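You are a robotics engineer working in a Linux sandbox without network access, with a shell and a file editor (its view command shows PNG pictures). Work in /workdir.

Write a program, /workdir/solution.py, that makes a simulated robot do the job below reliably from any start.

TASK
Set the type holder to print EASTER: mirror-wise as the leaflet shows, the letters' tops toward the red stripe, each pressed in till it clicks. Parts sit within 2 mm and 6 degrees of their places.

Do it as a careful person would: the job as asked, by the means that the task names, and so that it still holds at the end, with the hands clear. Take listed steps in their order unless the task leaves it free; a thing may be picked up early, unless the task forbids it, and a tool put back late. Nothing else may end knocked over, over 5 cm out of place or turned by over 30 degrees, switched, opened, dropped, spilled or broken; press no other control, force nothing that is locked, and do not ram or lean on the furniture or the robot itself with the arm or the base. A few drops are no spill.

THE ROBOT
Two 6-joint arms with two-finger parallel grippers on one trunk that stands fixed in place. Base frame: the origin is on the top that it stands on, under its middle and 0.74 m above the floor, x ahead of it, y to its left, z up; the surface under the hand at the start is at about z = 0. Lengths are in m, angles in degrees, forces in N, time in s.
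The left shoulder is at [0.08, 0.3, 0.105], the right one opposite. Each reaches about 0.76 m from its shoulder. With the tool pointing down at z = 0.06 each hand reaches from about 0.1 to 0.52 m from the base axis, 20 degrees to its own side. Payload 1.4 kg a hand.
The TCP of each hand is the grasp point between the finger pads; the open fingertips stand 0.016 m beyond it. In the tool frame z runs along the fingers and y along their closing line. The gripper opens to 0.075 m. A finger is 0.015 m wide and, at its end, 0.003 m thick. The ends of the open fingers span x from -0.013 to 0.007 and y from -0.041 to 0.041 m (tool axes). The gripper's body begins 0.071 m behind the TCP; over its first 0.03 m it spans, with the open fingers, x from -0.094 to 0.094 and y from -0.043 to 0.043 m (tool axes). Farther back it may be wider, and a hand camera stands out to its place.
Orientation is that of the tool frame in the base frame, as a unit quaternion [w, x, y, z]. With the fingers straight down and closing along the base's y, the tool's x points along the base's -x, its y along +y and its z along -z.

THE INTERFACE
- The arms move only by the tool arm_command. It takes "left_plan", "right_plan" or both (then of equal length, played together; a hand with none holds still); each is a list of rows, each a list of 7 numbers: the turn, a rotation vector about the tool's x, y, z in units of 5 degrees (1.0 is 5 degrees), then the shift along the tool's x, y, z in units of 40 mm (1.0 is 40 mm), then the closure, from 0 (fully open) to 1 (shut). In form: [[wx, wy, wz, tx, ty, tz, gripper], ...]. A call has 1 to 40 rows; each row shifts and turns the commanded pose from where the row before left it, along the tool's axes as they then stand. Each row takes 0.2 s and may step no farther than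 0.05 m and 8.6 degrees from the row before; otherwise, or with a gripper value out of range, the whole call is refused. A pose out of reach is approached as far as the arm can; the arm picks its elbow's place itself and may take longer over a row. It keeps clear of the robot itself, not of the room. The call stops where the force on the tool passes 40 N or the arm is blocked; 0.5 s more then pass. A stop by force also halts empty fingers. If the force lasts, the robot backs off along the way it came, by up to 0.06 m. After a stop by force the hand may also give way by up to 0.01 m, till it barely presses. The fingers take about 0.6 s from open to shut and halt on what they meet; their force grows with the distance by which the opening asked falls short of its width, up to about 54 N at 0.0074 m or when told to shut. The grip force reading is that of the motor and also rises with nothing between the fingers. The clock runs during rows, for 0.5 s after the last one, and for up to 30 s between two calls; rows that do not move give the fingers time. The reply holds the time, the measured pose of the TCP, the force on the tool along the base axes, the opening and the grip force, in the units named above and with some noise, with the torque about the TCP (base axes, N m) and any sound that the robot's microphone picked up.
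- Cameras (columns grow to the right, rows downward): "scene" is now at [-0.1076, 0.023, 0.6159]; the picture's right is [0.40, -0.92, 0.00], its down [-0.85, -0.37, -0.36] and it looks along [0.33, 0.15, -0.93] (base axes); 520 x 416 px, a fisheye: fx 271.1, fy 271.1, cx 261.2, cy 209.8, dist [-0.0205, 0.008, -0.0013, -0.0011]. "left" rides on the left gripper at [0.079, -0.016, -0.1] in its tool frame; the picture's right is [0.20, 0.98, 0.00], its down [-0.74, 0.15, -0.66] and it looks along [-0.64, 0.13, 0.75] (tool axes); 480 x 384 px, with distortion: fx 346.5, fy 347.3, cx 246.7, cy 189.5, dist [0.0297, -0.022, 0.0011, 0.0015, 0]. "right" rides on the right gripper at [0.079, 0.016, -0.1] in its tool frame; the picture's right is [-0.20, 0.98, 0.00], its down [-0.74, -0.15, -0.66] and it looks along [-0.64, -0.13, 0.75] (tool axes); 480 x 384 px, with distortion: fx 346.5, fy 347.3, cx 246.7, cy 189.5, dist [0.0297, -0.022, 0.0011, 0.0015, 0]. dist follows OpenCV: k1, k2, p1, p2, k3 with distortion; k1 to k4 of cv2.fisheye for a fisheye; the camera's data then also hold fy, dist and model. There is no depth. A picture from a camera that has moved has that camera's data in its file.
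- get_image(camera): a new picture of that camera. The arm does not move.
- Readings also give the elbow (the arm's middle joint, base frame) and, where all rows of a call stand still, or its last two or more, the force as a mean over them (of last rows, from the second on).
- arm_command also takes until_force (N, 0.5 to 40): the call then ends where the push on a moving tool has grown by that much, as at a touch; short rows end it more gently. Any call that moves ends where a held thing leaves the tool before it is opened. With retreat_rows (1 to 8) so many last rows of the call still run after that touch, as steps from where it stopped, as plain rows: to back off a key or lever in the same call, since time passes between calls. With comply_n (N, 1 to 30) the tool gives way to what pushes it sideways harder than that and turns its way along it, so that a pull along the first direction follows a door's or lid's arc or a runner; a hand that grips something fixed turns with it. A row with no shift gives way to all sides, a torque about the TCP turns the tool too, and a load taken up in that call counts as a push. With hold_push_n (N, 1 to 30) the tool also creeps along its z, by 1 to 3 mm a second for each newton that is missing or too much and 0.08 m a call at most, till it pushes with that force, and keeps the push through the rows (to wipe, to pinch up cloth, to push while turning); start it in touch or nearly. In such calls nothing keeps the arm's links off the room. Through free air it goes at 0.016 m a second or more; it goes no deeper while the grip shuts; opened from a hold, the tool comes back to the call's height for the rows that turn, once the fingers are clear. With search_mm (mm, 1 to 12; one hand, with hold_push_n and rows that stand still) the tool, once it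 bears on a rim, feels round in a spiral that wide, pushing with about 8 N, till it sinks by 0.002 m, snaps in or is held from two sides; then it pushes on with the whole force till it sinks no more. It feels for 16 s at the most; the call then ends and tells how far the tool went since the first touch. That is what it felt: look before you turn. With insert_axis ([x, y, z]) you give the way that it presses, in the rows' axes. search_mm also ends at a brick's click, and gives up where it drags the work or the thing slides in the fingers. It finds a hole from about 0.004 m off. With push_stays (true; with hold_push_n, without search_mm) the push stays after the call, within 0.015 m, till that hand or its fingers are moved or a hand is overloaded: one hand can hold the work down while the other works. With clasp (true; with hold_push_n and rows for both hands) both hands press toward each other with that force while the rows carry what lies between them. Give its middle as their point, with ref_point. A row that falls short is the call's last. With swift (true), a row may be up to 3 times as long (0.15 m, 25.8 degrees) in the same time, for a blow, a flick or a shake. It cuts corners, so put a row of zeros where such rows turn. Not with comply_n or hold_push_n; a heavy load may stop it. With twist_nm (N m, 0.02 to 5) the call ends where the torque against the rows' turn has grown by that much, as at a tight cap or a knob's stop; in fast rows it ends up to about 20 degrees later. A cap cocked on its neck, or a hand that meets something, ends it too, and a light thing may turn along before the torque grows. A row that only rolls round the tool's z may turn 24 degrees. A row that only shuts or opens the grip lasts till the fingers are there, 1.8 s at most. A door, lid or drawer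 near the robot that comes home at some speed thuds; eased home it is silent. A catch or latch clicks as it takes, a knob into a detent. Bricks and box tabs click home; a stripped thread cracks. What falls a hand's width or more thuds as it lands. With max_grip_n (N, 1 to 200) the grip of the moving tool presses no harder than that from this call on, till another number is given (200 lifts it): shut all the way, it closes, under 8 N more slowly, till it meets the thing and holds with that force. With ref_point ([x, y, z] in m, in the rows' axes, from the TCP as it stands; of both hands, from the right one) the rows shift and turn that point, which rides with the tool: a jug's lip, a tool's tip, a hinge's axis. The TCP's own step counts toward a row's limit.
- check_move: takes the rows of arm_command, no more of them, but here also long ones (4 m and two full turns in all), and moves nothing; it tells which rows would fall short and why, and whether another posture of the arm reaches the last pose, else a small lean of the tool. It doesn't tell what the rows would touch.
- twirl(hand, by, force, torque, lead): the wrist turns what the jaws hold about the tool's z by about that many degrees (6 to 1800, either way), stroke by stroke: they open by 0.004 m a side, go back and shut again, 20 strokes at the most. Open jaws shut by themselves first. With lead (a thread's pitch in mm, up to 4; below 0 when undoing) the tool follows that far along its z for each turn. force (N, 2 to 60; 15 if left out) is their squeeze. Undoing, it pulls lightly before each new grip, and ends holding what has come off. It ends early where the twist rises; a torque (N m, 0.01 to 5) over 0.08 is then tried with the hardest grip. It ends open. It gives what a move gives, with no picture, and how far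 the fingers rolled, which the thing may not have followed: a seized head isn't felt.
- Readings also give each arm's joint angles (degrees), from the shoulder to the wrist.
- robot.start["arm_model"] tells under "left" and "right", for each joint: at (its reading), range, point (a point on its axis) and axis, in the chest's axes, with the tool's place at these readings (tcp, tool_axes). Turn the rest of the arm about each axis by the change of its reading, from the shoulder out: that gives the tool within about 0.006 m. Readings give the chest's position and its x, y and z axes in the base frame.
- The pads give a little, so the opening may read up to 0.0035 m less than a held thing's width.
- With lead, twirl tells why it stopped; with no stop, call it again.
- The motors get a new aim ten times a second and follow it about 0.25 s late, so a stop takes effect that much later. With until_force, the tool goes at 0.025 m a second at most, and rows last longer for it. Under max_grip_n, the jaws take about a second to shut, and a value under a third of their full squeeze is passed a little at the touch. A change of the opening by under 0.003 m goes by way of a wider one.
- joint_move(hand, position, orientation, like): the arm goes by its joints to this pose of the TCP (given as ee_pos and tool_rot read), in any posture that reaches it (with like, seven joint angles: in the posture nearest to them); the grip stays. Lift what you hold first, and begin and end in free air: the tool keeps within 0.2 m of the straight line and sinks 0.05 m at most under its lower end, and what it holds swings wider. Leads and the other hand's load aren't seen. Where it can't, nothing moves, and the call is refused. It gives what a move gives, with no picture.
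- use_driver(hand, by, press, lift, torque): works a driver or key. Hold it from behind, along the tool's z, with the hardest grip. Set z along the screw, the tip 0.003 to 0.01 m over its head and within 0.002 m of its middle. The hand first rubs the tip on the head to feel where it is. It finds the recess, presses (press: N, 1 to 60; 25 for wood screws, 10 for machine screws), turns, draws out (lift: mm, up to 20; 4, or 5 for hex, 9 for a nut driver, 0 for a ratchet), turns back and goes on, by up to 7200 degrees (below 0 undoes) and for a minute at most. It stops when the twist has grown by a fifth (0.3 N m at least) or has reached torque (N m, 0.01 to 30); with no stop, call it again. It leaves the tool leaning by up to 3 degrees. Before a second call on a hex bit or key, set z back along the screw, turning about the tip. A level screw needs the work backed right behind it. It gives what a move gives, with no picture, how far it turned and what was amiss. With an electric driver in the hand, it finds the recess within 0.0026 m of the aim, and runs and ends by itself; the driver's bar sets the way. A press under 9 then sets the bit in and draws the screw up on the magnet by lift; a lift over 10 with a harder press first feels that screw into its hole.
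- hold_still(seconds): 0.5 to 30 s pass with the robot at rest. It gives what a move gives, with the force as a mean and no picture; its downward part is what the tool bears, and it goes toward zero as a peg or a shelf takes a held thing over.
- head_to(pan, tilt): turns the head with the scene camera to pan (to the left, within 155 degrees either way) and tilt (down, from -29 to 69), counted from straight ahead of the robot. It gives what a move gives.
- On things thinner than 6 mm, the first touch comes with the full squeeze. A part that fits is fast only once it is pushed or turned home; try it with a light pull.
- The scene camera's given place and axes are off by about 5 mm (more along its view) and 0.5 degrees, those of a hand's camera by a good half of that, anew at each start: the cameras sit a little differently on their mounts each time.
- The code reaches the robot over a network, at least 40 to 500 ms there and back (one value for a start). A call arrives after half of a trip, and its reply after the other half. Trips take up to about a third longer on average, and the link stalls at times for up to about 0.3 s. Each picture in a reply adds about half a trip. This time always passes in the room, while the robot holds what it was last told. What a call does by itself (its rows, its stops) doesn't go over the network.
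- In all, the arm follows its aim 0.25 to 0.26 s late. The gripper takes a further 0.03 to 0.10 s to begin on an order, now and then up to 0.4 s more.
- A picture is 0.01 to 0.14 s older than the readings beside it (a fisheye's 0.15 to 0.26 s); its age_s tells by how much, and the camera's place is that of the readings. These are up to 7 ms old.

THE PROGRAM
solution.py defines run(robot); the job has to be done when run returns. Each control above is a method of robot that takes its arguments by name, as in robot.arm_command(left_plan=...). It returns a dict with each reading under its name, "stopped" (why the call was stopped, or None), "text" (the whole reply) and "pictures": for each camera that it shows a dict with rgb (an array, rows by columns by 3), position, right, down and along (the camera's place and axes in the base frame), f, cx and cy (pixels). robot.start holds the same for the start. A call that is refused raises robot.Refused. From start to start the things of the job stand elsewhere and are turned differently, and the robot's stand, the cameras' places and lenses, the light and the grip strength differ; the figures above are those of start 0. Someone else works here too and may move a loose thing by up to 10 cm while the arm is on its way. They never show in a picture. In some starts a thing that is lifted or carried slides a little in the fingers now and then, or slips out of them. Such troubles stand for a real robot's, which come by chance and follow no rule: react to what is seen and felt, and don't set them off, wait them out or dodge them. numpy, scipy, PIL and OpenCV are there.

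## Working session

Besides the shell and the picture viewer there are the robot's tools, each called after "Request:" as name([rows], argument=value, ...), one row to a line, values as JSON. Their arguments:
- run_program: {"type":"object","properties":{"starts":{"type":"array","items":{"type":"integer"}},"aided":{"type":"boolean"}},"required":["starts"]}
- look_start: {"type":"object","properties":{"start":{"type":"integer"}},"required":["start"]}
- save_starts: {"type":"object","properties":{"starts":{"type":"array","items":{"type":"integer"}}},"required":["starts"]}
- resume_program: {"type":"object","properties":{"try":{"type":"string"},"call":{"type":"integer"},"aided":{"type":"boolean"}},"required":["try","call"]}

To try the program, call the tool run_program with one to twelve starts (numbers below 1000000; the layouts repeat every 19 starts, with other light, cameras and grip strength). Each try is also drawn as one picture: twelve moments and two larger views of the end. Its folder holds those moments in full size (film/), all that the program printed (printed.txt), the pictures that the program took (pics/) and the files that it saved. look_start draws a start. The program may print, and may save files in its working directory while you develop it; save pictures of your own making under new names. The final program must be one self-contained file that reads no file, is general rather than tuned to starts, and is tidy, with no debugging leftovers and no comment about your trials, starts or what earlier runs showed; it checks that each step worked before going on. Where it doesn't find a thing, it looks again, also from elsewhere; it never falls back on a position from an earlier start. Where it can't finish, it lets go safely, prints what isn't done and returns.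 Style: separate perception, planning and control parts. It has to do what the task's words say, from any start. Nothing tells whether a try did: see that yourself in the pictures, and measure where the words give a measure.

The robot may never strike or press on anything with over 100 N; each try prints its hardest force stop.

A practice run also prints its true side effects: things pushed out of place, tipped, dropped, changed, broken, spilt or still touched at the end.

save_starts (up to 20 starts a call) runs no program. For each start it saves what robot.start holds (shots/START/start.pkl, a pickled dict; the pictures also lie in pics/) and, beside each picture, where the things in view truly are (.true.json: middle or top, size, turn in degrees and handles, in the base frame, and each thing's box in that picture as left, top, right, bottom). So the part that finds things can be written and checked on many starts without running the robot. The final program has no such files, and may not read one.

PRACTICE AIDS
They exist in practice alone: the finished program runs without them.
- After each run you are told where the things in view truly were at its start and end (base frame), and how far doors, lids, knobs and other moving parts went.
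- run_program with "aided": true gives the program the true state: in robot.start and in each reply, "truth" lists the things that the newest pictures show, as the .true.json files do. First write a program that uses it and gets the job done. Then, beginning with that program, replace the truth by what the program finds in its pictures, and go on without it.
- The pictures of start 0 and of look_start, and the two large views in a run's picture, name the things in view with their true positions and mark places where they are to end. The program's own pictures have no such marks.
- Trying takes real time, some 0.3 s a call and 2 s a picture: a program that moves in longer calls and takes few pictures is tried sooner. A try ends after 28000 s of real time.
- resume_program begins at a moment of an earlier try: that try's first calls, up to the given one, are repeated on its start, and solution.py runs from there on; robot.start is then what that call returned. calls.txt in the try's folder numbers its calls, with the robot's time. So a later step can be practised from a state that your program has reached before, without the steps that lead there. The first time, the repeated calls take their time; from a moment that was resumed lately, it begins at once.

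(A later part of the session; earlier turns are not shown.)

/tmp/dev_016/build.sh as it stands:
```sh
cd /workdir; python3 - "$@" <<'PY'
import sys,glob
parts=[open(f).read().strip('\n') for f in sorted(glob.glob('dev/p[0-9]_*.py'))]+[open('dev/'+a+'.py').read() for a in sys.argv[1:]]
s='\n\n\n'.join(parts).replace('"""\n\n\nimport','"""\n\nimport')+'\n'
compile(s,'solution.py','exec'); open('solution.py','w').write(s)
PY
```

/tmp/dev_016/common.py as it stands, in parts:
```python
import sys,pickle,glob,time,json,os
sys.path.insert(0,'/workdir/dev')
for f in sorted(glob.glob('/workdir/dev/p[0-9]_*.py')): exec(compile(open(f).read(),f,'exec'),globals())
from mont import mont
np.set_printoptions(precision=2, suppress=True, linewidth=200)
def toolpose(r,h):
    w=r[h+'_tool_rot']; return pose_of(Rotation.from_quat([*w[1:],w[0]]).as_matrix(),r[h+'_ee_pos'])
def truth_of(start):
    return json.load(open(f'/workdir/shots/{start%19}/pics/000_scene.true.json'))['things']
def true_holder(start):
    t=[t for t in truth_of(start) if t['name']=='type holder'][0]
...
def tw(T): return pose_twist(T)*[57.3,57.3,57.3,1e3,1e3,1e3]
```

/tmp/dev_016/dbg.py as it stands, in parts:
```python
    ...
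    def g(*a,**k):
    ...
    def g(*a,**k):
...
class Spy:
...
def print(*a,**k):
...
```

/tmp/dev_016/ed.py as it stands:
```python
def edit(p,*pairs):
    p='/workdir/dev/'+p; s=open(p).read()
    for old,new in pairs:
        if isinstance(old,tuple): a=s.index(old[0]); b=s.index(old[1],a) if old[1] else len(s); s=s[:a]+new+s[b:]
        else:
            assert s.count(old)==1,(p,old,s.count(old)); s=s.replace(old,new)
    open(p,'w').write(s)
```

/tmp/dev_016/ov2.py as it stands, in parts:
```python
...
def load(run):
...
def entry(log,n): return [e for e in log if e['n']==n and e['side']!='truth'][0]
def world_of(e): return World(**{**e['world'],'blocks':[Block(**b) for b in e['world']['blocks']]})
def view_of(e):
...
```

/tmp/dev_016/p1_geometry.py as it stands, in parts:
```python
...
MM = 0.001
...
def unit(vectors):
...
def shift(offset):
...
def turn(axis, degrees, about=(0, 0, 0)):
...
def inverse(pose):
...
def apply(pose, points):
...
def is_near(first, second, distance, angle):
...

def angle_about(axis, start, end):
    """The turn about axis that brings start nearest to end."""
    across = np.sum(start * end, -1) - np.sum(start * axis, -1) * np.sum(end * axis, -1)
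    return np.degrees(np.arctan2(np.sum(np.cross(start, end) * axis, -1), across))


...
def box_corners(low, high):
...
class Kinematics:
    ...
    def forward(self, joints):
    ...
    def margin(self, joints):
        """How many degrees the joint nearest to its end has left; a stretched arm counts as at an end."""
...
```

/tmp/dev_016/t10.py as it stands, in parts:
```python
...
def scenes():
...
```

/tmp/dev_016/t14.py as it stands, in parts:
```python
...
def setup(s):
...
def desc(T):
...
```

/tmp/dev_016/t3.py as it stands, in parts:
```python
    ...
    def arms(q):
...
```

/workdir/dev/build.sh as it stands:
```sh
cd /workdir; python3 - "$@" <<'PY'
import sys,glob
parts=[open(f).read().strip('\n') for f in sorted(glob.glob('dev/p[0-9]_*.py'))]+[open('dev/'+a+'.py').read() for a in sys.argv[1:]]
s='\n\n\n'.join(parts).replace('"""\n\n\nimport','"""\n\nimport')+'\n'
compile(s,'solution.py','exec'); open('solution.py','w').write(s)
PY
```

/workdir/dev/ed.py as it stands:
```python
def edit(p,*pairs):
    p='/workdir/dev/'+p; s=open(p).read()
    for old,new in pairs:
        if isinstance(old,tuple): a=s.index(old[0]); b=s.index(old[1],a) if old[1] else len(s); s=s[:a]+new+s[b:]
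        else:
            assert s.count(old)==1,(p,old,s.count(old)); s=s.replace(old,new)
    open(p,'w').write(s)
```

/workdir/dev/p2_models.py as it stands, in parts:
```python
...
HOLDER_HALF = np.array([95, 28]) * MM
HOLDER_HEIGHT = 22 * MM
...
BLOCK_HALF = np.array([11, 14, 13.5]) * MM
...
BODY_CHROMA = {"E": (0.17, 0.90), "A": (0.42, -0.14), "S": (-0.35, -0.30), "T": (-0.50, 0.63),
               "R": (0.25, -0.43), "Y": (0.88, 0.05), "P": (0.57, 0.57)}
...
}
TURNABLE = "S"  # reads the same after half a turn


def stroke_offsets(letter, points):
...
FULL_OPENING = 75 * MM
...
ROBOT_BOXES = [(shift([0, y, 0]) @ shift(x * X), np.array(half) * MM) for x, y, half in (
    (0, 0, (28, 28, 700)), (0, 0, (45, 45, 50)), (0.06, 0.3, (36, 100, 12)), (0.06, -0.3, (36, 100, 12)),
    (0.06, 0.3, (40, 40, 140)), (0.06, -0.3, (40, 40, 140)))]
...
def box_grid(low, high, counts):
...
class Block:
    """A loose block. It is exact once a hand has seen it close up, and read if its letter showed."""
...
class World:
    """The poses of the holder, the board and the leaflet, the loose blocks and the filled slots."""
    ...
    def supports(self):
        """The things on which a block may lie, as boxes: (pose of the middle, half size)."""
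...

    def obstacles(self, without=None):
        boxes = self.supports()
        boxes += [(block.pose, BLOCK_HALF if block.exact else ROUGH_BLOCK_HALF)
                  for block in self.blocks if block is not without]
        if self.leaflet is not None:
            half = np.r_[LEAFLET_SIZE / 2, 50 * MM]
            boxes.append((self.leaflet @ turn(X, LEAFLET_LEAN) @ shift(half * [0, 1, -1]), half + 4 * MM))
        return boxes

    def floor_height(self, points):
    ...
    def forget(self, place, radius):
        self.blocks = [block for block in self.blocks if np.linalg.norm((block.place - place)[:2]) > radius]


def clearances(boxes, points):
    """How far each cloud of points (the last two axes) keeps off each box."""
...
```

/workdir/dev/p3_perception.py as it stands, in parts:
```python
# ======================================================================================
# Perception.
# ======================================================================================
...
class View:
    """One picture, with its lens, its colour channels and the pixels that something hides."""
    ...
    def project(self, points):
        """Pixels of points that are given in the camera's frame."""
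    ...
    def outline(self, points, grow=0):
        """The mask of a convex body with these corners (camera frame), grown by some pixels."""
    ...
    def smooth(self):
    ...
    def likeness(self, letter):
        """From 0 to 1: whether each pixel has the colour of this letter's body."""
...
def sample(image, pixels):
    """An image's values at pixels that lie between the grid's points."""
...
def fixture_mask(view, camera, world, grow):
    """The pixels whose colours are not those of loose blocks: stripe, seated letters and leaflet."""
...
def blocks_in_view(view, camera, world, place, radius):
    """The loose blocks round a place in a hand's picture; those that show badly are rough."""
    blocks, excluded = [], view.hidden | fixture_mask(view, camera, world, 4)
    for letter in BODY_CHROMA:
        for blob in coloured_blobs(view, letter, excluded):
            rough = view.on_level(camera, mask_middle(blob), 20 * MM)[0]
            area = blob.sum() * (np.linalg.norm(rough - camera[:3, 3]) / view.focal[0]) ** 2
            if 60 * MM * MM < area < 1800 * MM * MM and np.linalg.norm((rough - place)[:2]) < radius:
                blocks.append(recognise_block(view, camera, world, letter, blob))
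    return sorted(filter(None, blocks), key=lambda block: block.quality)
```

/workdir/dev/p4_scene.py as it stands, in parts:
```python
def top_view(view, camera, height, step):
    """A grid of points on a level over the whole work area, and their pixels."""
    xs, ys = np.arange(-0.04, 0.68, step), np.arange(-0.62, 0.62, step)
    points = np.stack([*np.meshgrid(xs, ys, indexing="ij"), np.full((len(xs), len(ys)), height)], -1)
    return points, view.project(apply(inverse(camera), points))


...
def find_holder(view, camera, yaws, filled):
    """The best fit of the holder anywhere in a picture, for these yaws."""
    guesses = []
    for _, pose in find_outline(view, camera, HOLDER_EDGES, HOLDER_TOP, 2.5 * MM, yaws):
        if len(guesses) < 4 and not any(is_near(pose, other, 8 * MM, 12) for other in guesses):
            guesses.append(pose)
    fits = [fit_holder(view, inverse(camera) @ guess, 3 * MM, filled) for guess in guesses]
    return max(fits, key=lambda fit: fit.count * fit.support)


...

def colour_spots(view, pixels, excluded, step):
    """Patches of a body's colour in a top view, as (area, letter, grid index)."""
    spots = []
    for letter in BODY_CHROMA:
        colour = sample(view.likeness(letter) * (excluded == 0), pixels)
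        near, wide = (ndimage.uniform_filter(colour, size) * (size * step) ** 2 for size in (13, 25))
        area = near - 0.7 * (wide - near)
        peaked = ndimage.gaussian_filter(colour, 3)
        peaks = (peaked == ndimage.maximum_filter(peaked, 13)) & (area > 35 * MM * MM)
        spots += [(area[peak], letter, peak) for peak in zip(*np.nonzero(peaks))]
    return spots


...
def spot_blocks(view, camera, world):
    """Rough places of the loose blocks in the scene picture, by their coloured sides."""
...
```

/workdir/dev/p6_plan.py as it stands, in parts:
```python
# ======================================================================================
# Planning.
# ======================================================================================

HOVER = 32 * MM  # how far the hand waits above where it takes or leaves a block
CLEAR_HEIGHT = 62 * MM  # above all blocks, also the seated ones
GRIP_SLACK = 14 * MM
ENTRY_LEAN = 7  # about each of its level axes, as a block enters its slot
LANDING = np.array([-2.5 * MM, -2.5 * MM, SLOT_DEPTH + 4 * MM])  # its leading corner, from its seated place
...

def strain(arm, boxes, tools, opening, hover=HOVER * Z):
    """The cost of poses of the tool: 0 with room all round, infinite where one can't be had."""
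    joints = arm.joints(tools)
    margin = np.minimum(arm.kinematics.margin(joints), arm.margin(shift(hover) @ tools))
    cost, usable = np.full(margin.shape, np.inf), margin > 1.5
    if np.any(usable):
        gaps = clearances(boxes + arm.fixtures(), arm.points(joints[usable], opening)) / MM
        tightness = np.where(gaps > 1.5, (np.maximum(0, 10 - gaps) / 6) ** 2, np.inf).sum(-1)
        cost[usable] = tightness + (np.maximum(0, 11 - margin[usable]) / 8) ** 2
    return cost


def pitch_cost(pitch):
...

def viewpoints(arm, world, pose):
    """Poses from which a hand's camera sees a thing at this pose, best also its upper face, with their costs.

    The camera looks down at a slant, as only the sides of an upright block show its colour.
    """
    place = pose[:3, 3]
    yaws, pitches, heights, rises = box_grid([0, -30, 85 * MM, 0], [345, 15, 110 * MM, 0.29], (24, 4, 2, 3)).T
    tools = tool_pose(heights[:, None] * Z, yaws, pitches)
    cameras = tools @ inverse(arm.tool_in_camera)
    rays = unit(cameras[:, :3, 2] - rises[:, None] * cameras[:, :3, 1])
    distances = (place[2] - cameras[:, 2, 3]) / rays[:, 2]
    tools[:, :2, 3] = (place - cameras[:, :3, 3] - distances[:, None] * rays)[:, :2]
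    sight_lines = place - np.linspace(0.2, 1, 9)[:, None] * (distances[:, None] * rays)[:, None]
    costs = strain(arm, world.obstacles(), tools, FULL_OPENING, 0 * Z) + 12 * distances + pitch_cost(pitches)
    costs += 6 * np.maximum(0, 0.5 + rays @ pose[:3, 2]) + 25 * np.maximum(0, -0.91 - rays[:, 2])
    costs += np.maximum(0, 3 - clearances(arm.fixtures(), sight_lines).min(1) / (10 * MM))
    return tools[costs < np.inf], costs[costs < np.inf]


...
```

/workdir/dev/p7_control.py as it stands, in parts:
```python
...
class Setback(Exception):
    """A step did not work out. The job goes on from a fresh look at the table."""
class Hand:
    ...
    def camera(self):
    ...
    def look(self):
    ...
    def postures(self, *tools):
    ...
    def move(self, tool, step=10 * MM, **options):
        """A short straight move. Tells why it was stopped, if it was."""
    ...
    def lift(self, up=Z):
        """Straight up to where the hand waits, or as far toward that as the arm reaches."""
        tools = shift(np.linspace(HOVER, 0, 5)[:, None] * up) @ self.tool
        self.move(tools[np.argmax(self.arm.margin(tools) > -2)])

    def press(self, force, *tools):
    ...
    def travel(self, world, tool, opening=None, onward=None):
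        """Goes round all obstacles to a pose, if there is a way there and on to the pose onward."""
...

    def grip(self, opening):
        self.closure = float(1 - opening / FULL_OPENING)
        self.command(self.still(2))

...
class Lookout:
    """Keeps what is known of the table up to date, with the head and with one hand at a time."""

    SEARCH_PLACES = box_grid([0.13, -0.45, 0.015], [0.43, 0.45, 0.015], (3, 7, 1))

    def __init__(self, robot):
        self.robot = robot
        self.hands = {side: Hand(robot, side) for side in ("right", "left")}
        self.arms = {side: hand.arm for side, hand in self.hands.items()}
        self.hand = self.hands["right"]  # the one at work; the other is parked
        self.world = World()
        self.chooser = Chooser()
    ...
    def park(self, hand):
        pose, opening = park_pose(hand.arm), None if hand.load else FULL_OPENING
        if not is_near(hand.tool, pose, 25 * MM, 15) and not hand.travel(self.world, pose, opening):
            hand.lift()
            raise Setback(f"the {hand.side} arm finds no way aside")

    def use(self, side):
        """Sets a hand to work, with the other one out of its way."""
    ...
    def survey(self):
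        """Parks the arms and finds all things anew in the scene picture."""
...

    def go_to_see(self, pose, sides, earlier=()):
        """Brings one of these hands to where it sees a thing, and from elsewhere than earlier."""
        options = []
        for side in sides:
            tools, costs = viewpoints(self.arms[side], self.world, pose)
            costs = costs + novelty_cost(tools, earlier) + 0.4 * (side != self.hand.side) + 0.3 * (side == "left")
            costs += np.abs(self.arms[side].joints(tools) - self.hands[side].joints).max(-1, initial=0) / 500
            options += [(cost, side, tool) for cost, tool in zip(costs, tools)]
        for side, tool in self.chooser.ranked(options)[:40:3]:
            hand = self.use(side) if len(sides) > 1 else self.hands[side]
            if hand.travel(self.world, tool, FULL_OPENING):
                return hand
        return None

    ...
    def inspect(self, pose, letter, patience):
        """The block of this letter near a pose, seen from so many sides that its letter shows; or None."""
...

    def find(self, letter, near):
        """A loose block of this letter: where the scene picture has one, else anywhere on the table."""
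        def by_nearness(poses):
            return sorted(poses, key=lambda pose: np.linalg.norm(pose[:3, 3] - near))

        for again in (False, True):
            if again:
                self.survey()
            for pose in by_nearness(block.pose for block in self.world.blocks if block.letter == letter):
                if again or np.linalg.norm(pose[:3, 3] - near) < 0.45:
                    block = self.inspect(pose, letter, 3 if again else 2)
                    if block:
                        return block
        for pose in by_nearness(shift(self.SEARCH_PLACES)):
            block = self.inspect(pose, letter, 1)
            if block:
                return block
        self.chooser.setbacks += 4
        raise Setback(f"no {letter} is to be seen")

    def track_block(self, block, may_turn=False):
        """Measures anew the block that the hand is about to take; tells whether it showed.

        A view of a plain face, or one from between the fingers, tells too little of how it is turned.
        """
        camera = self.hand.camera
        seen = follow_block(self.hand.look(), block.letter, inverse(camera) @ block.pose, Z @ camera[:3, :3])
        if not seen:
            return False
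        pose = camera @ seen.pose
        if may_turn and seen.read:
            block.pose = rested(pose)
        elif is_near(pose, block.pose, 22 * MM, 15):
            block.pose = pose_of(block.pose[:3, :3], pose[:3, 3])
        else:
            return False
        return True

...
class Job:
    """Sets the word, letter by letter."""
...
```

```bash
cd /workdir/dev; cat > t25.py <<'E'
from ov2 import *
rows=[];ims=[]
for run,pic,white,w in pickle.load(open('/workdir/dev/scenes.pkl','rb')):
    v=View(pic,white); w=World(**w); cam=v.read_pose; step=2.5*MM
    points,pixels=top_view(v,cam,18*MM,step); bl=spot_blocks(v,cam,w)
    light=sample(np.log(v.smooth.mean(2)+12),pixels)
    ex=v.outline(apply(inverse(cam)@w.holder,box_corners([-.095,-.028,-.022],[.095,.028,0])),3)|fixture_mask(v,cam,w,3)
    free=(sample(ex,pixels)==0)&(clearances(ROBOT_BOXES,points[:,:,None]*[1,1,0]).min(-1)>5*MM)
    gx,gy=np.gradient(light)*free
    a,b,c=(ndimage.gaussian_filter(q,3.5) for q in (gx*gx,gy*gy,gx*gy))
    n=np.sqrt(np.maximum((a+b)/2-np.hypot((a-b)/2,c),0))
    pk=(n==ndimage.maximum_filter(n,11))&(n>0.02)&(np.linalg.norm((points-cam[:3,3])[...,:2],axis=2)<0.27)&(points[...,0]>0.03)
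    s=int(run.split('start')[1]); T=[x for x in truth_of(s) if 'block' in x['name']]; o=[];f=[]
    for p in zip(*np.nonzero(pk)):
        q=points[p]; m=[x for x in T if np.linalg.norm(q[:2]-x['centre'][:2])<0.03]; c=[x for x in bl if np.linalg.norm((x.place-q)[:2])<0.03]
        (o if m or c else f).append((int(n[p]*1e3),int(q[0]*1e3),int(q[1]*1e3),*(['*'] if m and not c else [])))
    print(s,'L%d'%(s%19),'T',*[str(x[0])+''.join(x[3:]) for x in sorted(o)],'F',*sorted(f)[::-1][:2],end=' | ' if len(rows)%2==0 else '\n'); rows.append(1)
print(cam[:3,3])
E
python3 t25.py | cut -c1-200
```

```text
20 L1 T F (77, 95, -195) (52, 57, -22) | 26 L7 T F (59, 35, -192) (54, 82, -192)
29 L10 T F (48, 97, 189) (42, 32, 192) | 36 L17 T 71 78 F (47, 37, -192) (43, 92, -192)
24 L5 T F (45, 92, 187) (35, 82, -192) | 25 L6 T F (43, 32, 192) (41, 87, 192)
28 L9 T F (32, 30, -192) (28, 87, -192) | 30 L11 T 91 F (35, 32, 192) (35, 30, -192)
31 L12 T F (40, 37, -192) (34, 90, -192) | 32 L13 T F (48, 82, 192) (21, 45, -177)
33 L14 T F (37, 85, -192) (36, 90, 192) | 34 L15 T 69 F (25, 37, -190) (24, 32, 192)
35 L16 T F (41, 57, -17) (39, 55, -177) | 37 L18 T F (61, 85, -192) (59, 37, -192)
48 L10 T F (40, 95, 192) (33, 60, -20) | 38 L0 T 82 F (41, 75, -192)
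39 L1 T F (36, 97, 187) (24, 30, 192) | 40 L2 T F (44, 85, -192) (37, 32, -192)
41 L3 T F (48, 35, 192) (45, 87, 192) | 42 L4 T F (69, 30, -190) (68, 80, -190)
46 L8 T 53 59 F (40, 32, -192) (31, 85, -192) | 47 L9 T F (29, 55, -20) (28, 87, -192)
53 L15 T 79 F (55, 77, -192) | 54 L16 T F (44, 32, 192) (35, 57, -25)
55 L17 T 65 78* 95 F (39, 85, -192) (25, 82, 192) | 67 L10 T F (42, 37, 192) (39, 57, -22)
86 L10 T F (25, 92, 192) | 103 L8 T 122 F (37, 82, 192)
104 L9 T F (36, 32, -192) (30, 87, -192) | 105 L10 T F (40, 30, 192) (37, 87, 192)
108 L13 T F (43, 82, 192) (22, 55, -10) | 110 L15 T 88 F (34, 55, -17) (22, 95, 194)
112 L17 T 58 70 71* 84* 93 F (42, 30, -192) (36, 87, -192) | 124 L10 T F (44, 85, -192) (41, 30, -192)
95 L0 T 76 F (23, 32, -177) (21, 30, 64) | 96 L1 T F (50, 92, 187) (44, 30, 192)
97 L2 T F (73, 82, -192) (67, 35, -190) | 98 L3 T F (45, 80, 192)
99 L4 T F (40, 85, -192) (40, 30, -192) | [-0.09 -0.    0.63]
```

```bash
cd /workdir/dev; sed -i 's/min(-1)>5\*MM/min(-1)>18*MM/; s/<0.27)&(points\[...,0\]>0.03)/<0.42)\&(points[...,0]>0.03)\&(np.abs(points[...,1])<0.26)/' t25.py; python3 t25.py | cut -c1-230
```

```text
20 L1 T 69 69 79 91 F (21, 70, -17) | 26 L7 T 65 F
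29 L10 T 41 42 65 F (22, 230, 17) | 36 L17 T 71 78 98 F
24 L5 T 79 F (29, 205, 142) (24, 45, -92) | 25 L6 T 46 53 63 69 81 84 F
28 L9 T 68 72 F | 30 L11 T 71 76 91 F (31, 107, 47) (26, 122, 99)
31 L12 T 54 54 59 61 82 F | 32 L13 T 85 85 91 F
33 L14 T 65 F (35, 147, 254) (32, 217, 109) | 34 L15 T 56 60 69 F (25, 157, 239) (21, 140, 167)
35 L16 T 78 79 F (21, 120, 204) (20, 252, 67) | 37 L18 T 45 49 51 67 68 F
48 L10 T 41 67 F | 38 L0 T 64 74 74 74 77 77 104 F (20, 280, -122)
39 L1 T 56 56 62 67 74 F | 40 L2 T 40 47 50 79 F
41 L3 T 36 42 53 55 F | 42 L4 T 70 F
46 L8 T 53 55 59 73 F (28, 142, 242) | 47 L9 T 62 88 F (22, 225, 57)
53 L15 T 65 79 F | 54 L16 T 72 79 F (27, 162, 242)
55 L17 T 65 78* 95 109 F | 67 L10 T 51 55 90 F (23, 165, 234) (20, 235, 14)
86 L10 T 65 74 F | 103 L8 T 63 91 122 F (28, 140, 257)
104 L9 T 64 74 F | 105 L10 T 45 46 76 F
108 L13 T 80 84 91 F (20, 280, 122) | 110 L15 T 71 88 F (29, 165, 242)
112 L17 T 58 70 71* 84* 93 101 F | 124 L10 T 66 79 F
95 L0 T 71 75 82 87 90 F | 96 L1 T 63 75 77 80 F (23, 212, 114) (21, 140, 244)
97 L2 T 62 66 88 109 F (20, 227, 172) | 98 L3 T 42 60 64 F
99 L4 T F (22, 145, 257) | [-0.09 -0.    0.63]
```

```bash
cd /workdir/dev; python3 - <<'E'
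from ed import edit
edit('p4_scene.py',(('def colour_spots',None),'''def colour_spots(view, points, pixels, excluded):
    """Patches of a body's colour in a top view, as (letter, point), the largest first."""
    spots = []
    for letter in BODY_CHROMA:
        colour = sample(view.likeness(letter) * (excluded == 0), pixels)
        near, wide = (ndimage.uniform_filter(colour, size) * (size * FINE_STEP) ** 2 for size in (13, 25))
        area = near - 0.7 * (wide - near)
        peaked = ndimage.gaussian_filter(colour, 3)
        peaks = (peaked == ndimage.maximum_filter(peaked, 13)) & (area > 35 * MM * MM)
        spots += [(size, letter, point) for size, point in zip(area[peaks], points[peaks])]
    return [spot[1:] for spot in sorted(spots, key=lambda spot: -spot[0])]


def busy_spots(view, points, pixels, excluded):
    """Block-sized patches with edges in all directions, in a top view of the bench between the arms."""
    free = (sample(excluded, pixels) == 0) & (clearances(ROBOT_BOXES, points[:, :, None] * [1, 1, 0]).min(-1) > 18 * MM)
    down, across = np.gradient(sample(np.log(view.smooth.mean(2) + 12), pixels)) * free
    a, b, c = (ndimage.gaussian_filter(product, 3.5) for product in (down * down, across * across, down * across))
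    weaker = (a + b) / 2 - np.hypot((a - b) / 2, c)
    peaks = (weaker == ndimage.maximum_filter(weaker, 11)) & (weaker > 0.042 ** 2)
    return points[peaks & (np.abs(points[..., 0] - 0.18) < 0.15) & (np.abs(points[..., 1]) < 0.24)]


def spot_blocks(view, camera, world):
    """Rough places of the loose blocks in a picture from high up.

    Their sides tell their letters; one that shows only its face gets the letter UNKNOWN.
    """
    points, pixels = top_view(view, camera, 18 * MM, FINE_STEP)
    excluded = view.hidden | fixture_mask(view, camera, world, 2)
    holder = box_corners(np.r_[-HOLDER_HALF, -HOLDER_HEIGHT], np.r_[HOLDER_HALF, 0])
    covered = view.outline(apply(inverse(camera) @ world.holder, holder), 3) | fixture_mask(view, camera, world, 4)
    spots = [(letter, point + 7 * MM * unit((point - camera[:3, 3]) * [1, 1, 0]), 22 * MM)
             for letter, point in colour_spots(view, points, pixels, excluded)]
    spots += [(UNKNOWN, point, 32 * MM) for point in busy_spots(view, points, pixels, excluded | covered)]
    blocks = []
    for letter, place, spacing in spots:
        if world.is_in_work_area(place) and all(level_distance(place, block.place) > spacing for block in blocks):
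            blocks.append(Block(letter, shift([*place[:2], world.floor_height(place) + BLOCK_HALF[2]])))
    return blocks
'''),
('def top_view(','''# ======================================================================================
# Perception of the whole table.
# ======================================================================================

FINE_STEP = 2.5 * MM


def top_view('''),
('HOLDER_TOP, 2.5 * MM, yaws','HOLDER_TOP, FINE_STEP, yaws'))
edit('p3_perception.py',('# Perception.','# Perception of single things.'),
('np.linalg.norm((rough - place)[:2]) < radius','level_distance(rough, place) < radius'))
edit('p1_geometry.py',('def angle_about(','''def level_distance(first, second):
    return np.linalg.norm(np.subtract(first, second)[..., :2], axis=-1)


def angle_about('''))
edit('p2_models.py',
('TURNABLE = "S"  # reads the same after half a turn\n','TURNABLE = "S"  # reads the same after half a turn\nUNKNOWN = "?"\n'),
('np.linalg.norm((block.place - place)[:2]) > radius','level_distance(block.place, place) > radius'),
('''    def obstacles(self, without=None):
        boxes = self.supports()
''','''    def is_in_work_area(self, place):
        return level_distance(place, self.holder[:3, 3]) < 0.5

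    def outskirts(self):
        """The bench behind the work area and to its sides, where other things may stand, as boxes."""
        x, y, half_width = (0.22, 0, 0.4) if self.holder is None else (*self.holder[:2, 3], 0.6)
        corners = [(x + 0.4, -1), (0.34, y + half_width), (0.34, y - half_width - 2)]
        return [(shift([*np.add(corner, 1), 0]), np.ones(3)) for corner in corners]

    def obstacles(self, without=None):
        boxes = self.supports() + self.outskirts()
'''))
edit('p6_plan.py',
('def strain(arm, boxes, tools, opening, hover=HOVER * Z):','def strain(arm, boxes, tools, opening, hover=HOVER * Z, least_gap=1.5 * MM):'),
('''arm.points(joints[usable], opening)) / MM
        tightness = np.where(gaps > 1.5, (np.maximum(0, 10 - gaps) / 6) ** 2, np.inf).sum(-1)''','''arm.points(joints[usable], opening))
        tightness = np.where(gaps > least_gap, (np.maximum(0, 10 - gaps / MM) / 6) ** 2, np.inf).sum(-1)'''),
('def viewpoints(arm, world, pose):','def viewpoints(arm, world, pose, height):'),
('box_grid([0, -30, 85 * MM, 0], [345, 15, 110 * MM, 0.29], (24, 4, 2, 3)).T','box_grid([0, -30, height, 0], [345, 15, 1.3 * height, 0.29], (24, 4, 2, 3)).T'),
('''    costs = strain(arm, world.obstacles(), tools, FULL_OPENING, 0 * Z) + 12 * distances + pitch_cost(pitches)
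''','''    costs = strain(arm, world.obstacles(), tools, FULL_OPENING, 0 * Z, least_gap=12 * MM)
    costs += 12 * distances + pitch_cost(pitches)
'''),
('GRIP_SLACK = 14 * MM\n','CLOSE_UP, OVERVIEW = 85 * MM, 190 * MM  # the hand\'s heights for looking\nGRIP_SLACK = 14 * MM\n'))
edit('p7_control.py',
('SEARCH_PLACES = box_grid([0.13, -0.45, 0.015], [0.43, 0.45, 0.015], (3, 7, 1))','SEARCH_PLACES = box_grid([0.13, -0.36, 0.015], [0.39, 0.36, 0.015], (3, 5, 1))'),
('''        if not is_near(hand.tool, pose, 25 * MM, 15) and not hand.travel(self.world, pose, opening):
            hand.lift()
            raise Setback(f"the {hand.side} arm finds no way aside")
''','''        if not is_near(hand.tool, pose, 25 * MM, 15) and not hand.travel(self.world, pose, opening):
            hand.lift()
            if not hand.travel(self.world, pose, opening):
                hand.swing_to(pose)
'''),
('''        self.move(tools[np.argmax(self.arm.margin(tools) > -2)])
''','''        reached = tools[self.arm.margin(tools) > -2]
        if len(reached):
            self.move(reached[0])
'''),
('''    def grip(self, opening):''','''    def swing_to(self, tool):
        """Leaves it to the robot to find a way out of a posture that no straight move gets the arm out of."""
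        joints = self.postures(tool)[0]
        reading = self.arm.kinematics.forward(joints)
        x, y, z, w = Rotation.from_matrix(reading[:3, :3]).as_quat().tolist()
        self.reply = self.robot.joint_move(hand=self.side, position=reading[:3, 3].tolist(), orientation=[w, x, y, z],
                                           like=np.insert(joints, 2, 0).tolist())
        if not is_near(self.tool, tool, 25 * MM, 15):
            raise Setback(f"the {self.side} arm finds no way aside")

    def grip(self, opening):'''),
('def go_to_see(self, pose, sides, earlier=()):','def go_to_see(self, pose, sides, earlier=(), height=CLOSE_UP):'),
('viewpoints(self.arms[side], self.world, pose)','viewpoints(self.arms[side], self.world, pose, height)'),
(('    def find(self','    def track_block'),'''    def hints(self, letter, near):
        """Ever wider guesses of where a block of this letter lies, each with the looks that it is worth."""
        def by_nearness(poses):
            return sorted(poses, key=lambda pose: level_distance(pose[:3, 3], near))

        def poses_of(blocks, sought):
            return by_nearness(block.pose for block in blocks if block.letter == sought)

        for patience in (2, 3):
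            if patience == 3:
                self.survey()
            for pose in poses_of(self.world.blocks, letter) + poses_of(self.world.blocks, UNKNOWN):
                yield pose, patience
        for place in by_nearness(map(shift, filter(self.world.is_in_work_area, self.SEARCH_PLACES))):
            hand = self.go_to_see(place, list(self.hands), height=OVERVIEW)
            for pose in poses_of(spot_blocks(hand.look(), hand.camera, self.world), letter) if hand else ():
                yield pose, 2

    def find(self, letter, near):
        """A loose block of this letter: where the scene picture has one, else anywhere on the table."""
        for pose, patience in self.hints(letter, near):
            block = self.inspect(pose, letter, patience)
            if block:
                return block
        self.chooser.setbacks += 4
        raise Setback(f"no {letter} is to be seen")

'''))
E
python3 - <<'E'
from ov2 import *
k=0
for run,pic,white,w in pickle.load(open('/workdir/dev/scenes.pkl','rb')):
    v=View(pic,white); w=World(**w); t=time.time(); bl=spot_blocks(v,v.read_pose,w); t=time.time()-t
    s=''.join(sorted(b.letter for b in bl))
    if s!='AEEPRSTY': print(run,s,[(b.place*1e3).round() for b in bl if b.letter=='?'])
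print(t)
st,log=load('018_start112'); print(st['arm_model']['left']['at'],st['arm_model']['left']['range'])
import t14; os.chdir('/workdir'); arms,w=t14.setup(17)
for e in log:
    if e['side'] in arms:
        a=arms[e['side']]; tool=e['camera']@e['tool']; P=a.points(a.joints(tool),e['opening']); g=clearances([w.obstacles()[-1],world_of(e).obstacles()[-1]],P)
        if g.min()<0.012: print(e['n'],t14.desc(tool),(g*1e3).round(1))
E
```

```text
016_start55 ?AEPRSTY [array([118.,  47.,  20.])]
018_start112 ?AEPRSTY [array([100.,  72.,  14.])]
0.18029093742370605
[0.36, 25.85, 0.0, 74.92, 80.91, 89.87, 0.41] [[-148.0, 173.0], [-88.0, 118.0], [0.0, 0.0], [2.0, 175.0], [-88.0, 88.0], [2.0, 178.0], [-118.0, 118.0]]
23 (0.35,-0.06 y60 p0) [ 5.  19.1]
62 (0.36,-0.25 y-60 p0) [-0.5  9.5]
65 (0.35,-0.24 y-32 p-8) [ 8.5 18.9]
67 (0.35,-0.24 y-31 p-8) [-6.   4.3]
70 (0.35,-0.24 y-31 p-7) [ 6.8 17.1]
280 (0.40,-0.17 y30 p-30) [ 3.6 15. ]
283 (0.39,-0.02 y30 p-30) [ 0.7 14.4]
292 (0.40,-0.28 y-30 p-30) [ 4.  14.6]
304 (0.41,-0.45 y15 p-15) [ 7.6 16.2]
```

```bash
cd /workdir/dev; python3 - <<'E'
from ov2 import *
st,log=load('018_start112'); sc=[e for e in log if e['side']=='scene']; prev=None
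for e in sc[1::2]:
    v=View(e['pic']); g=v.rgb.mean(2).astype(np.float32)[70:140,240:380]
    if prev is not None: print(e['n'],np.round(cv2.phaseCorrelate(prev,g)[0],2))
    prev=g
import t14; os.chdir('/workdir'); arms,w=t14.setup(17)
e=entry(log,67); a=arms['right']; tool=e['camera']@e['tool']; P=a.points(a.joints(tool),e['opening']); g=clearances([w.obstacles()[-1]],P[:,None])[:,0]
for i in np.argsort(g)[:4]: print(i,len(P),(g[i]*1e3).round(1),(P[i]*1e3).round(),(apply(inverse(tool),P[i])*1e3).round())
print(tw(w.leaflet),tw(world_of(e).leaflet))
for run,pic,white,ww in pickle.load(open('/workdir/dev/scenes.pkl','rb')):
    s=int(run.split('start')[1]); L=[x for x in truth_of(s) if 'stamp' in x['name']][0]; L=shift([*L['centre'][:2],0])@turn(Z,L['yaw'])@shift([0,-0.0965,0])
    H=true_holder(s); print(s,tw(inverse(inverse(H)@L)@inverse(ww['holder'])@ww['leaflet'])[2:5].round(0) if ww['leaflet'] is not None else None,end=' ')
E
sed -n 84,104p ../runs/018_start112/dbg.txt | cut -c1-150
```

```text
58 [0. 0.]
91 [0.   0.02]
127 [-0.01 -0.01]
190 [-0.   -0.01]
242 [0.01 0.01]
244 [ 0.01 -0.  ]
202 206 -6.0 [ 495. -265.  186.] [-152.   50. -128.]
90 206 -2.3 [ 445. -237.   96.] [-84.  47. -47.]
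98 206 -0.9 [ 447. -238.  104.] [-87.  48. -54.]
106 206 1.4 [ 449. -239.  112.] [-90.  48. -62.]
[   0.      0.    -89.01  396.51 -158.68    0.  ] [   0.      0.    -90.01  410.   -160.      0.  ]
20 [-1.  4.  6.] 26 [-1.  5. -0.] 29 [1. 5. 5.] 36 [-1. 10.  4.] 24 [1. 9. 6.] 25 [-0.  7.  8.] 28 [-1. 13.  8.] 30 [-1. 10.  4.] 31 [ 1. -2.  7.] 32 [-1.  5.  2.] 33 [-2.  5.  3.] 34 [0. 2. 8.] 35 [-1. 10.  4.] 37 [-0.  6.  4.] 48 [0. 7. 4.] 38 [ 1. -7.  4.] 39 [-1.  6.  5.] 40 [1. 5. 7.] 41 [1. 5. 2.] 42 [-1.  5.  3.] 46 [-0. 11.  7.] 47 [-1.  9.  8.] 53 [0. 5. 5.] 54 [ 1. 10.  5.] 55 [-1. 11.  5.] 67 [-1.  5.  8.] 86 [1. 7. 8.] 103 [-2.  7.  8.] 104 [-0.  8. 11.] 105 [1. 6. 4.] 108 [1. 7. 2.] 110 [0. 4. 7.] 112 [-1.  6. 10.] 124 [ 1. 10.  3.] 95 [ 1. -4. 11.] 96 [-1.  7.  9.] 97 [ 1.  6. 10.] 98 [1. 9. 6.] 99 [-1.  6.  9.]     #60 97s r 15  (353,-241,86 y-60 p0) F [-0.4, -0.7, -0.5] gap 75.1 
    #61 98s r 2  (361,-241,85 y-60 p0) F [-0.1, -0.1, -0.6] gap 75.1 
   travel right (359,-242,85 y-60 p0) True [-0.   0.1  0.2 -0.9  2.2 -0.2]
   #62 seen Y+2.33[  -0.3   -1.2  -90.1  293.2 -331.7   19.3] A+2.34[  -0.4   -0.5  148.1  355.6 -239.    20.7]
  PICK A 1
    #64 103s r 11  (354,-237,69 y-32 p-8) F [0.4, -0.3, 0.5] gap 42.0 
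   travel right (354,-238,69 y-32 p-8) True [ 0.2 -0.1  0.1  0.   0.6 -0.7]
   #65 follow A ('1.46', np.True_) [-0.3  0.1  0.7  0.2 -0.4  0. ]
    #66 106s r 5 {'until_force': 12} (355,-238,38 y-31 p-8) F [-0.1, 0.3, 0.9] gap 42.0 
   #67 follow A ('1.42', np.True_) [-0.3  0.  -0.5 -0.2  0.   0.1]
    #68 107s r 2  (355,-238,38 y-31 p-8) F [0.1, -0.3, 1.4] gap 27.2 
    #69 109s r 5  (353,-238,66 y-31 p-7) F [1.0, 0.2, -0.3] gap 27.2 
  DELIVER 1
   #70 follow A ('1.37', np.True_) [-0.   0.3 -0.3  0.5  0.   0.7]
    #72 116s r 24  (219,-157,83 y90 p-8) F [0.1, 0.0, 1.0] gap 27.2 
   travel right (219,-156,82 y90 p-7) True [ 0.2 -0.2 -0.1  1.1 -0.1 -1.5]
  SEAT  1 
    #73 117s r 3 {'until_force': 12} (220,-157,84 y91 p-14) F [-0.1, 0.5, -0.1] gap 27.2 
   #74 follow A ('1.33', np.True_) [ 0.5  1.1 -0.5 -1.5  0.2 -1.3]
   #74 holder 0.92 240 True
   block [-6.2  8.1 -0.2 -1.9 -0.9 33. ] load [ 0.4 -0.2 17.8] face 1.00
```

```bash
cd /workdir/dev; python3 - <<'E'
from ed import edit
edit('p2_models.py',('half + 4 * MM))','half + 10 * MM))'))
E
sed -n 326,331p ../runs/018_start112/calls.txt | cut -c1-200; cat > exp_stuck.py <<'E'

def run(robot):
    old=pickle.load(open('/workdir/runs/018_start112/start.pkl','rb'))
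    now=robot.start; print({k:v for k,v in now.items() if 'joint' in k})
    spy=Spy(robot); spy.start=old
    job=Job(spy); JOB.append(job); lo=job.lookout
    for h in lo.hands.values(): h.reply=now
    print(lo.hands['left'].joints)
    job.world.filled={0,1,2,3}; job.world.holder=shift([.219,-.115,.028])@turn(Z,-90)
    lo.hand=lo.hands['left']
    lo.survey(); lo.use('right')
    for place in filter(job.world.is_in_work_area, lo.SEARCH_PLACES):
        hand = lo.go_to_see(shift(place), list(lo.hands), height=OVERVIEW)
        print(place*1e3, hand and (hand.side,desc(hand.tool),['%s(%.0f,%.0f)'%(b.letter,*b.place[:2]*1e3) for b in spot_blocks(hand.look(), hand.camera, job.world)]))
    job.run()
E
cd ..; sh dev/build.sh dbg exp_stuck
```

```text
326 563.1 s get_image
327 564.6 s check_move
328 568.4 s arm_command
329 568.5 s check_move
330 568.6 s check_move
331 568.7 s check_move
```

Request:
resume_program(try="018_start112", call=328)

```text
start 112: the program ran to its end; ended at 894 s after 205 calls; force stops 1, the hardest at 42 N; side effects: none; picture: runs/019_start112/film.png
truly, at the start (base frame, m): letter e block middle [0.109, 0.061, 0.017], turned -116.0 degrees; letter a block middle [0.351, -0.244, 0.02], turned 148.0 degrees; letter s block middle [0.098, -0.041, 0.011], turned 164.0 degrees; letter t block middle [0.277, -0.123, 0.02], turned 31.0 degrees; letter e block middle [0.348, -0.071, 0.02], turned 96.0 degrees; letter r block middle [0.125, 0.009, 0.02], turned 119.0 degrees; letter y block middle [0.29, -0.335, 0.02], turned -90.0 degrees; letter stamp leaflet middle [0.493, -0.157, 0.133], turned -89.0 degrees; letter p block middle [0.195, -0.27, 0.02], turned -90.0 degrees; project board middle [0.24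, -0.12, 0.003], turned -90.0 degrees; type holder middle [0.215, -0.12, 0.017], turned -90.0 degrees; egg-shaped soap middle [0.17, 0.54, 0.009], turned -170.0 degrees; glue bottle middle [0.58, -0.6, 0.088], turned -110.0 degrees
truly, at the end (base frame, m): letter e block middle [0.216, -0.079, 0.034], turned -91.0 degrees; letter a block middle [0.214, -0.16, 0.034], turned -91.0 degrees; letter s block middle [0.215, -0.133, 0.034], turned 89.0 degrees; letter t block middle [0.215, -0.106, 0.034], turned -91.0 degrees; letter e block middle [0.214, -0.187, 0.034], turned -91.0 degrees; letter r block middle [0.216, -0.052, 0.034], turned -91.0 degrees; letter y block middle [0.29, -0.335, 0.02], turned -90.0 degrees; letter p block middle [0.195, -0.27, 0.02], turned -90.0 degrees; type holder middle [0.215, -0.12, 0.017], turned -91.0 degrees; masking tape middle [0.47, -0.68, 0.013], turned 110.0 degrees; project board middle [0.24, -0.12, 0.003], turned -90.0 degrees; glue bottle middle [0.58, -0.6, 0.088], turned -110.0 degrees; letter stamp leaflet middle [0.494, -0.162, 0.133], turned -89.0 degrees
{'left_joint angles': [-29.6, 21.5, 0.0, 83.3, 91.0, 108.7, -50.8], 'right_joint angles': [-47.0, -1.1, 0.0, 107.0, 74.4, 90.1, -0.2], "left joints allow a turn about the tool's z of": [0.0, 0.0]}
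[-29.6  21.5  83.4  90.9 108.8 -50.8]
[ 130. -360.   15.] ('left', '(176,-98,246 y-105 p-30)', ['Y(292,-332)', 'P(198,-264)'])
[ 130. -180.   15.] ('left', '(108,-16,187 y-90 p-15)', ['P(197,-264)'])
[130.   0.  15.] ('left', '(95,91,192 y-75 p-15)', ['P(195,-262)', 'Y(288,-326)', 'R(187,30)', 'E(124,66)', '?(35,-173)'])
[130. 180.  15.] ('right', '(120,77,192 y90 p-15)', [])
[130. 360.  15.] ('right', '(163,176,190 y105 p-30)', [])
[ 260. -360.   15.] ('right', '(235,-446,189 y90 p15)', ['P(199,-273)', 'Y(298,-336)', '?(248,-228)'])
[ 260. -180.   15.] ('right', '(301,-259,187 y135 p15)', ['?(210,-225)', '?(253,-218)'])
[260.   0.  15.] ('right', '(226,-95,193 y75 p-15)', ['E(116,69)', 'R(193,32)'])
[260. 180.  15.] ('right', '(193,24,189 y75 p-15)', ['?(205,47)'])
[260. 360.  15.] ('right', '(198,185,190 y75 p-30)', [])
[ 390. -360.   15.] ('right', '(297,-323,193 y-15 p-15)', [])
[ 390. -180.   15.] ('right', '(297,-221,188 y30 p-15)', [])
[390.   0.  15.] ('right', '(309,-62,193 y45 p-15)', [])
[390. 180.  15.] ('right', '(284,26,187 y60 p-30)', [])
EASTER is set: each letter clicked in and was seen in its slot.
```

```bash
cd /workdir/dev; head -12 ../runs/019_start112/dbg.txt | cut -c1-160; python3 - <<'E'
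from ov2 import *
st,log=load('019_start112'); ov=[e for e in log if e['side'] in('left','right') and e['camera'][2,3]>0.235][:14]
xs,ys=np.arange(0.55,0.02,-0.025),np.arange(0.45,-0.5,-0.0125); P=np.stack([*np.meshgrid(xs,ys,indexing='ij'),np.full((len(xs),len(ys)),0.018)],-1); C=0
for e in ov:
    v=view_of(e); hid=cv2.dilate(v.hidden,np.ones((15,15),np.uint8)); Q=apply(inverse(e['camera']),P); C=C+((sample(hid,v.project(Q))==0)&(Q[...,2]>0.05)&(np.linalg.norm(Q,axis=2)<0.55))
print(len(ov))
for x,r in zip(xs,C): print('%.2f'%x,''.join(str(c) if c else '.' for c in r))
E
```

```text
PRINT {'left_joint angles': [-29.6, 21.5, 0.0, 83.3, 91.0, 108.7, -50.8], 'right_joint angles': [-47.0, -1.1, 0.0, 107.0, 74.4, 90.1, -0.2], "left joints allow 
PRINT [-29.6  21.5  83.4  90.9 108.8 -50.8]
   check: left hand would fall short: row 1, 2, 3, 4, 5, 8, 9, 10, 11, 12, 13, 14, 15, 16, 18, 19, 20, 21, 22 (row 1: joint 4 at its end (1 is at the shoulder);
   check: left hand would fall short: row 1, 2, 3, 4, 5, 6, 7, 8, 9, 12, 13, 14, 15, 16, 17, 18, 19, 21, 22, 23, 24, 25, 26, 27, 28, 29, 30 (row 1: joint 4 at i
   check: left hand would fall short: row 1, 2, 3, 4, 5, 8, 9, 10, 11, 12, 13, 15, 16, 17, 18, 19, 20, 21, 22, 23, 24 (row 1: joint 4 at its end (1 is at the sh
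   check: left hand would fall short: row 1, 2, 3, 4, 5, 6, 7, 8, 9, 12, 13, 14, 15, 16, 17, 18, 19, 20, 21, 22, 23, 25, 26, 27, 28, 29 (row 1: joint 4 at its e
   travel left (216,456,120 y45 p0) False
   check: left hand would fall short: row 1, 2, 3, 4, 5, 8, 9, 10, 11, 12, 13, 14, 15, 16, 18, 19, 20, 21, 22 (row 1: joint 4 at its end (1 is at the shoulder);
   check: left hand would fall short: row 1, 2, 3, 4, 5, 6, 7, 8, 9, 12, 13, 14, 15, 16, 17, 18, 19, 21, 22, 23, 24, 25, 26, 27, 28, 29, 30 (row 1: joint 4 at i
   check: left hand would fall short: row 1, 2, 3, 4, 5, 8, 9, 10, 11, 12, 13, 15, 16, 17, 18, 19, 20, 21, 22, 23, 24 (row 1: joint 4 at its end (1 is at the sh
   check: left hand would fall short: row 1, 2, 3, 4, 5, 6, 7, 8, 9, 12, 13, 14, 15, 16, 17, 18, 19, 20, 21, 22, 23, 25, 26, 27, 28, 29 (row 1: joint 4 at its e
   travel left (216,456,120 y45 p0) FalseTraceback (most recent call last):
  File "<stdin>", line 2, in <module>
  File "/workdir/dev/ov2.py", line 7, in load
    return pickle.load(open(f'/workdir/runs/{run}/start.pkl','rb')),log
                       ~~~~^^^^^^^^^^^^^^^^^^^^^^^^^^^^^^^^^^^^^^^
FileNotFoundError: [Errno 2] No such file or directory: '/workdir/runs/019_start112/start.pkl'
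```

```bash
cd /workdir && ls && ls dev && cat dev/build.sh && wc -l dev/p*.py && ls runs | tail -30
```

```text
dev
pics
runs
shots
solution.py
start0
view
build.sh
cam0.py
common.py
corners.py
dbg.py
e1.py
e2.py
e3.py
e4.py
e5.py
e6.py
e7.py
e8.py
e9.py
ed.py
exp_stuck.py
lib0.py
lib1.py
lib2.py
m1.py
mont.py
old_p1.txt
old_p7.txt
ov.py
ov2.py
ovh.py
p0_doc.py
p1_geometry.py
p2_models.py
p3_perception.py
p4_scene.py
p5_arm.py
p6_plan.py
p7_control.py
scenes.pkl
show.py
sum.py
t1.py
t10.py
t11.py
t12.py
t13.py
t14.py
t15.py
t16.py
t17.py
t18.py
t19.py
t2.py
t20.py
t21.py
t22.py
t23.py
t24.py
t25.py
t3.py
t4.py
t5.py
t6.py
t7.py
t8.py
t9.py
tri.py
cd /workdir; python3 - "$@" <<'PY'
import sys,glob
parts=[open(f).read().strip('\n') for f in sorted(glob.glob('dev/p[0-9]_*.py'))]+[open('dev/'+a+'.py').read() for a in sys.argv[1:]]
s='\n\n\n'.join(parts).replace('"""\n\n\nimport','"""\n\nimport')+'\n'
compile(s,'solution.py','exec'); open('solution.py','w').write(s)
PY
    9 dev/p0_doc.py
  146 dev/p1_geometry.py
  323 dev/p2_models.py
  447 dev/p3_perception.py
   99 dev/p4_scene.py
   71 dev/p5_arm.py
  256 dev/p6_plan.py
  607 dev/p7_control.py
 1958 total
015_start34
015_start35
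015_start37
015_start48
016_start38
016_start39
016_start40
016_start41
016_start42
016_start46
016_start47
016_start53
016_start54
016_start55
016_start67
016_start86
017_start4
018_start103
018_start104
018_start105
018_start108
018_start110
018_start112
018_start124
018_start95
018_start96
018_start97
018_start98
018_start99
019_start112
```

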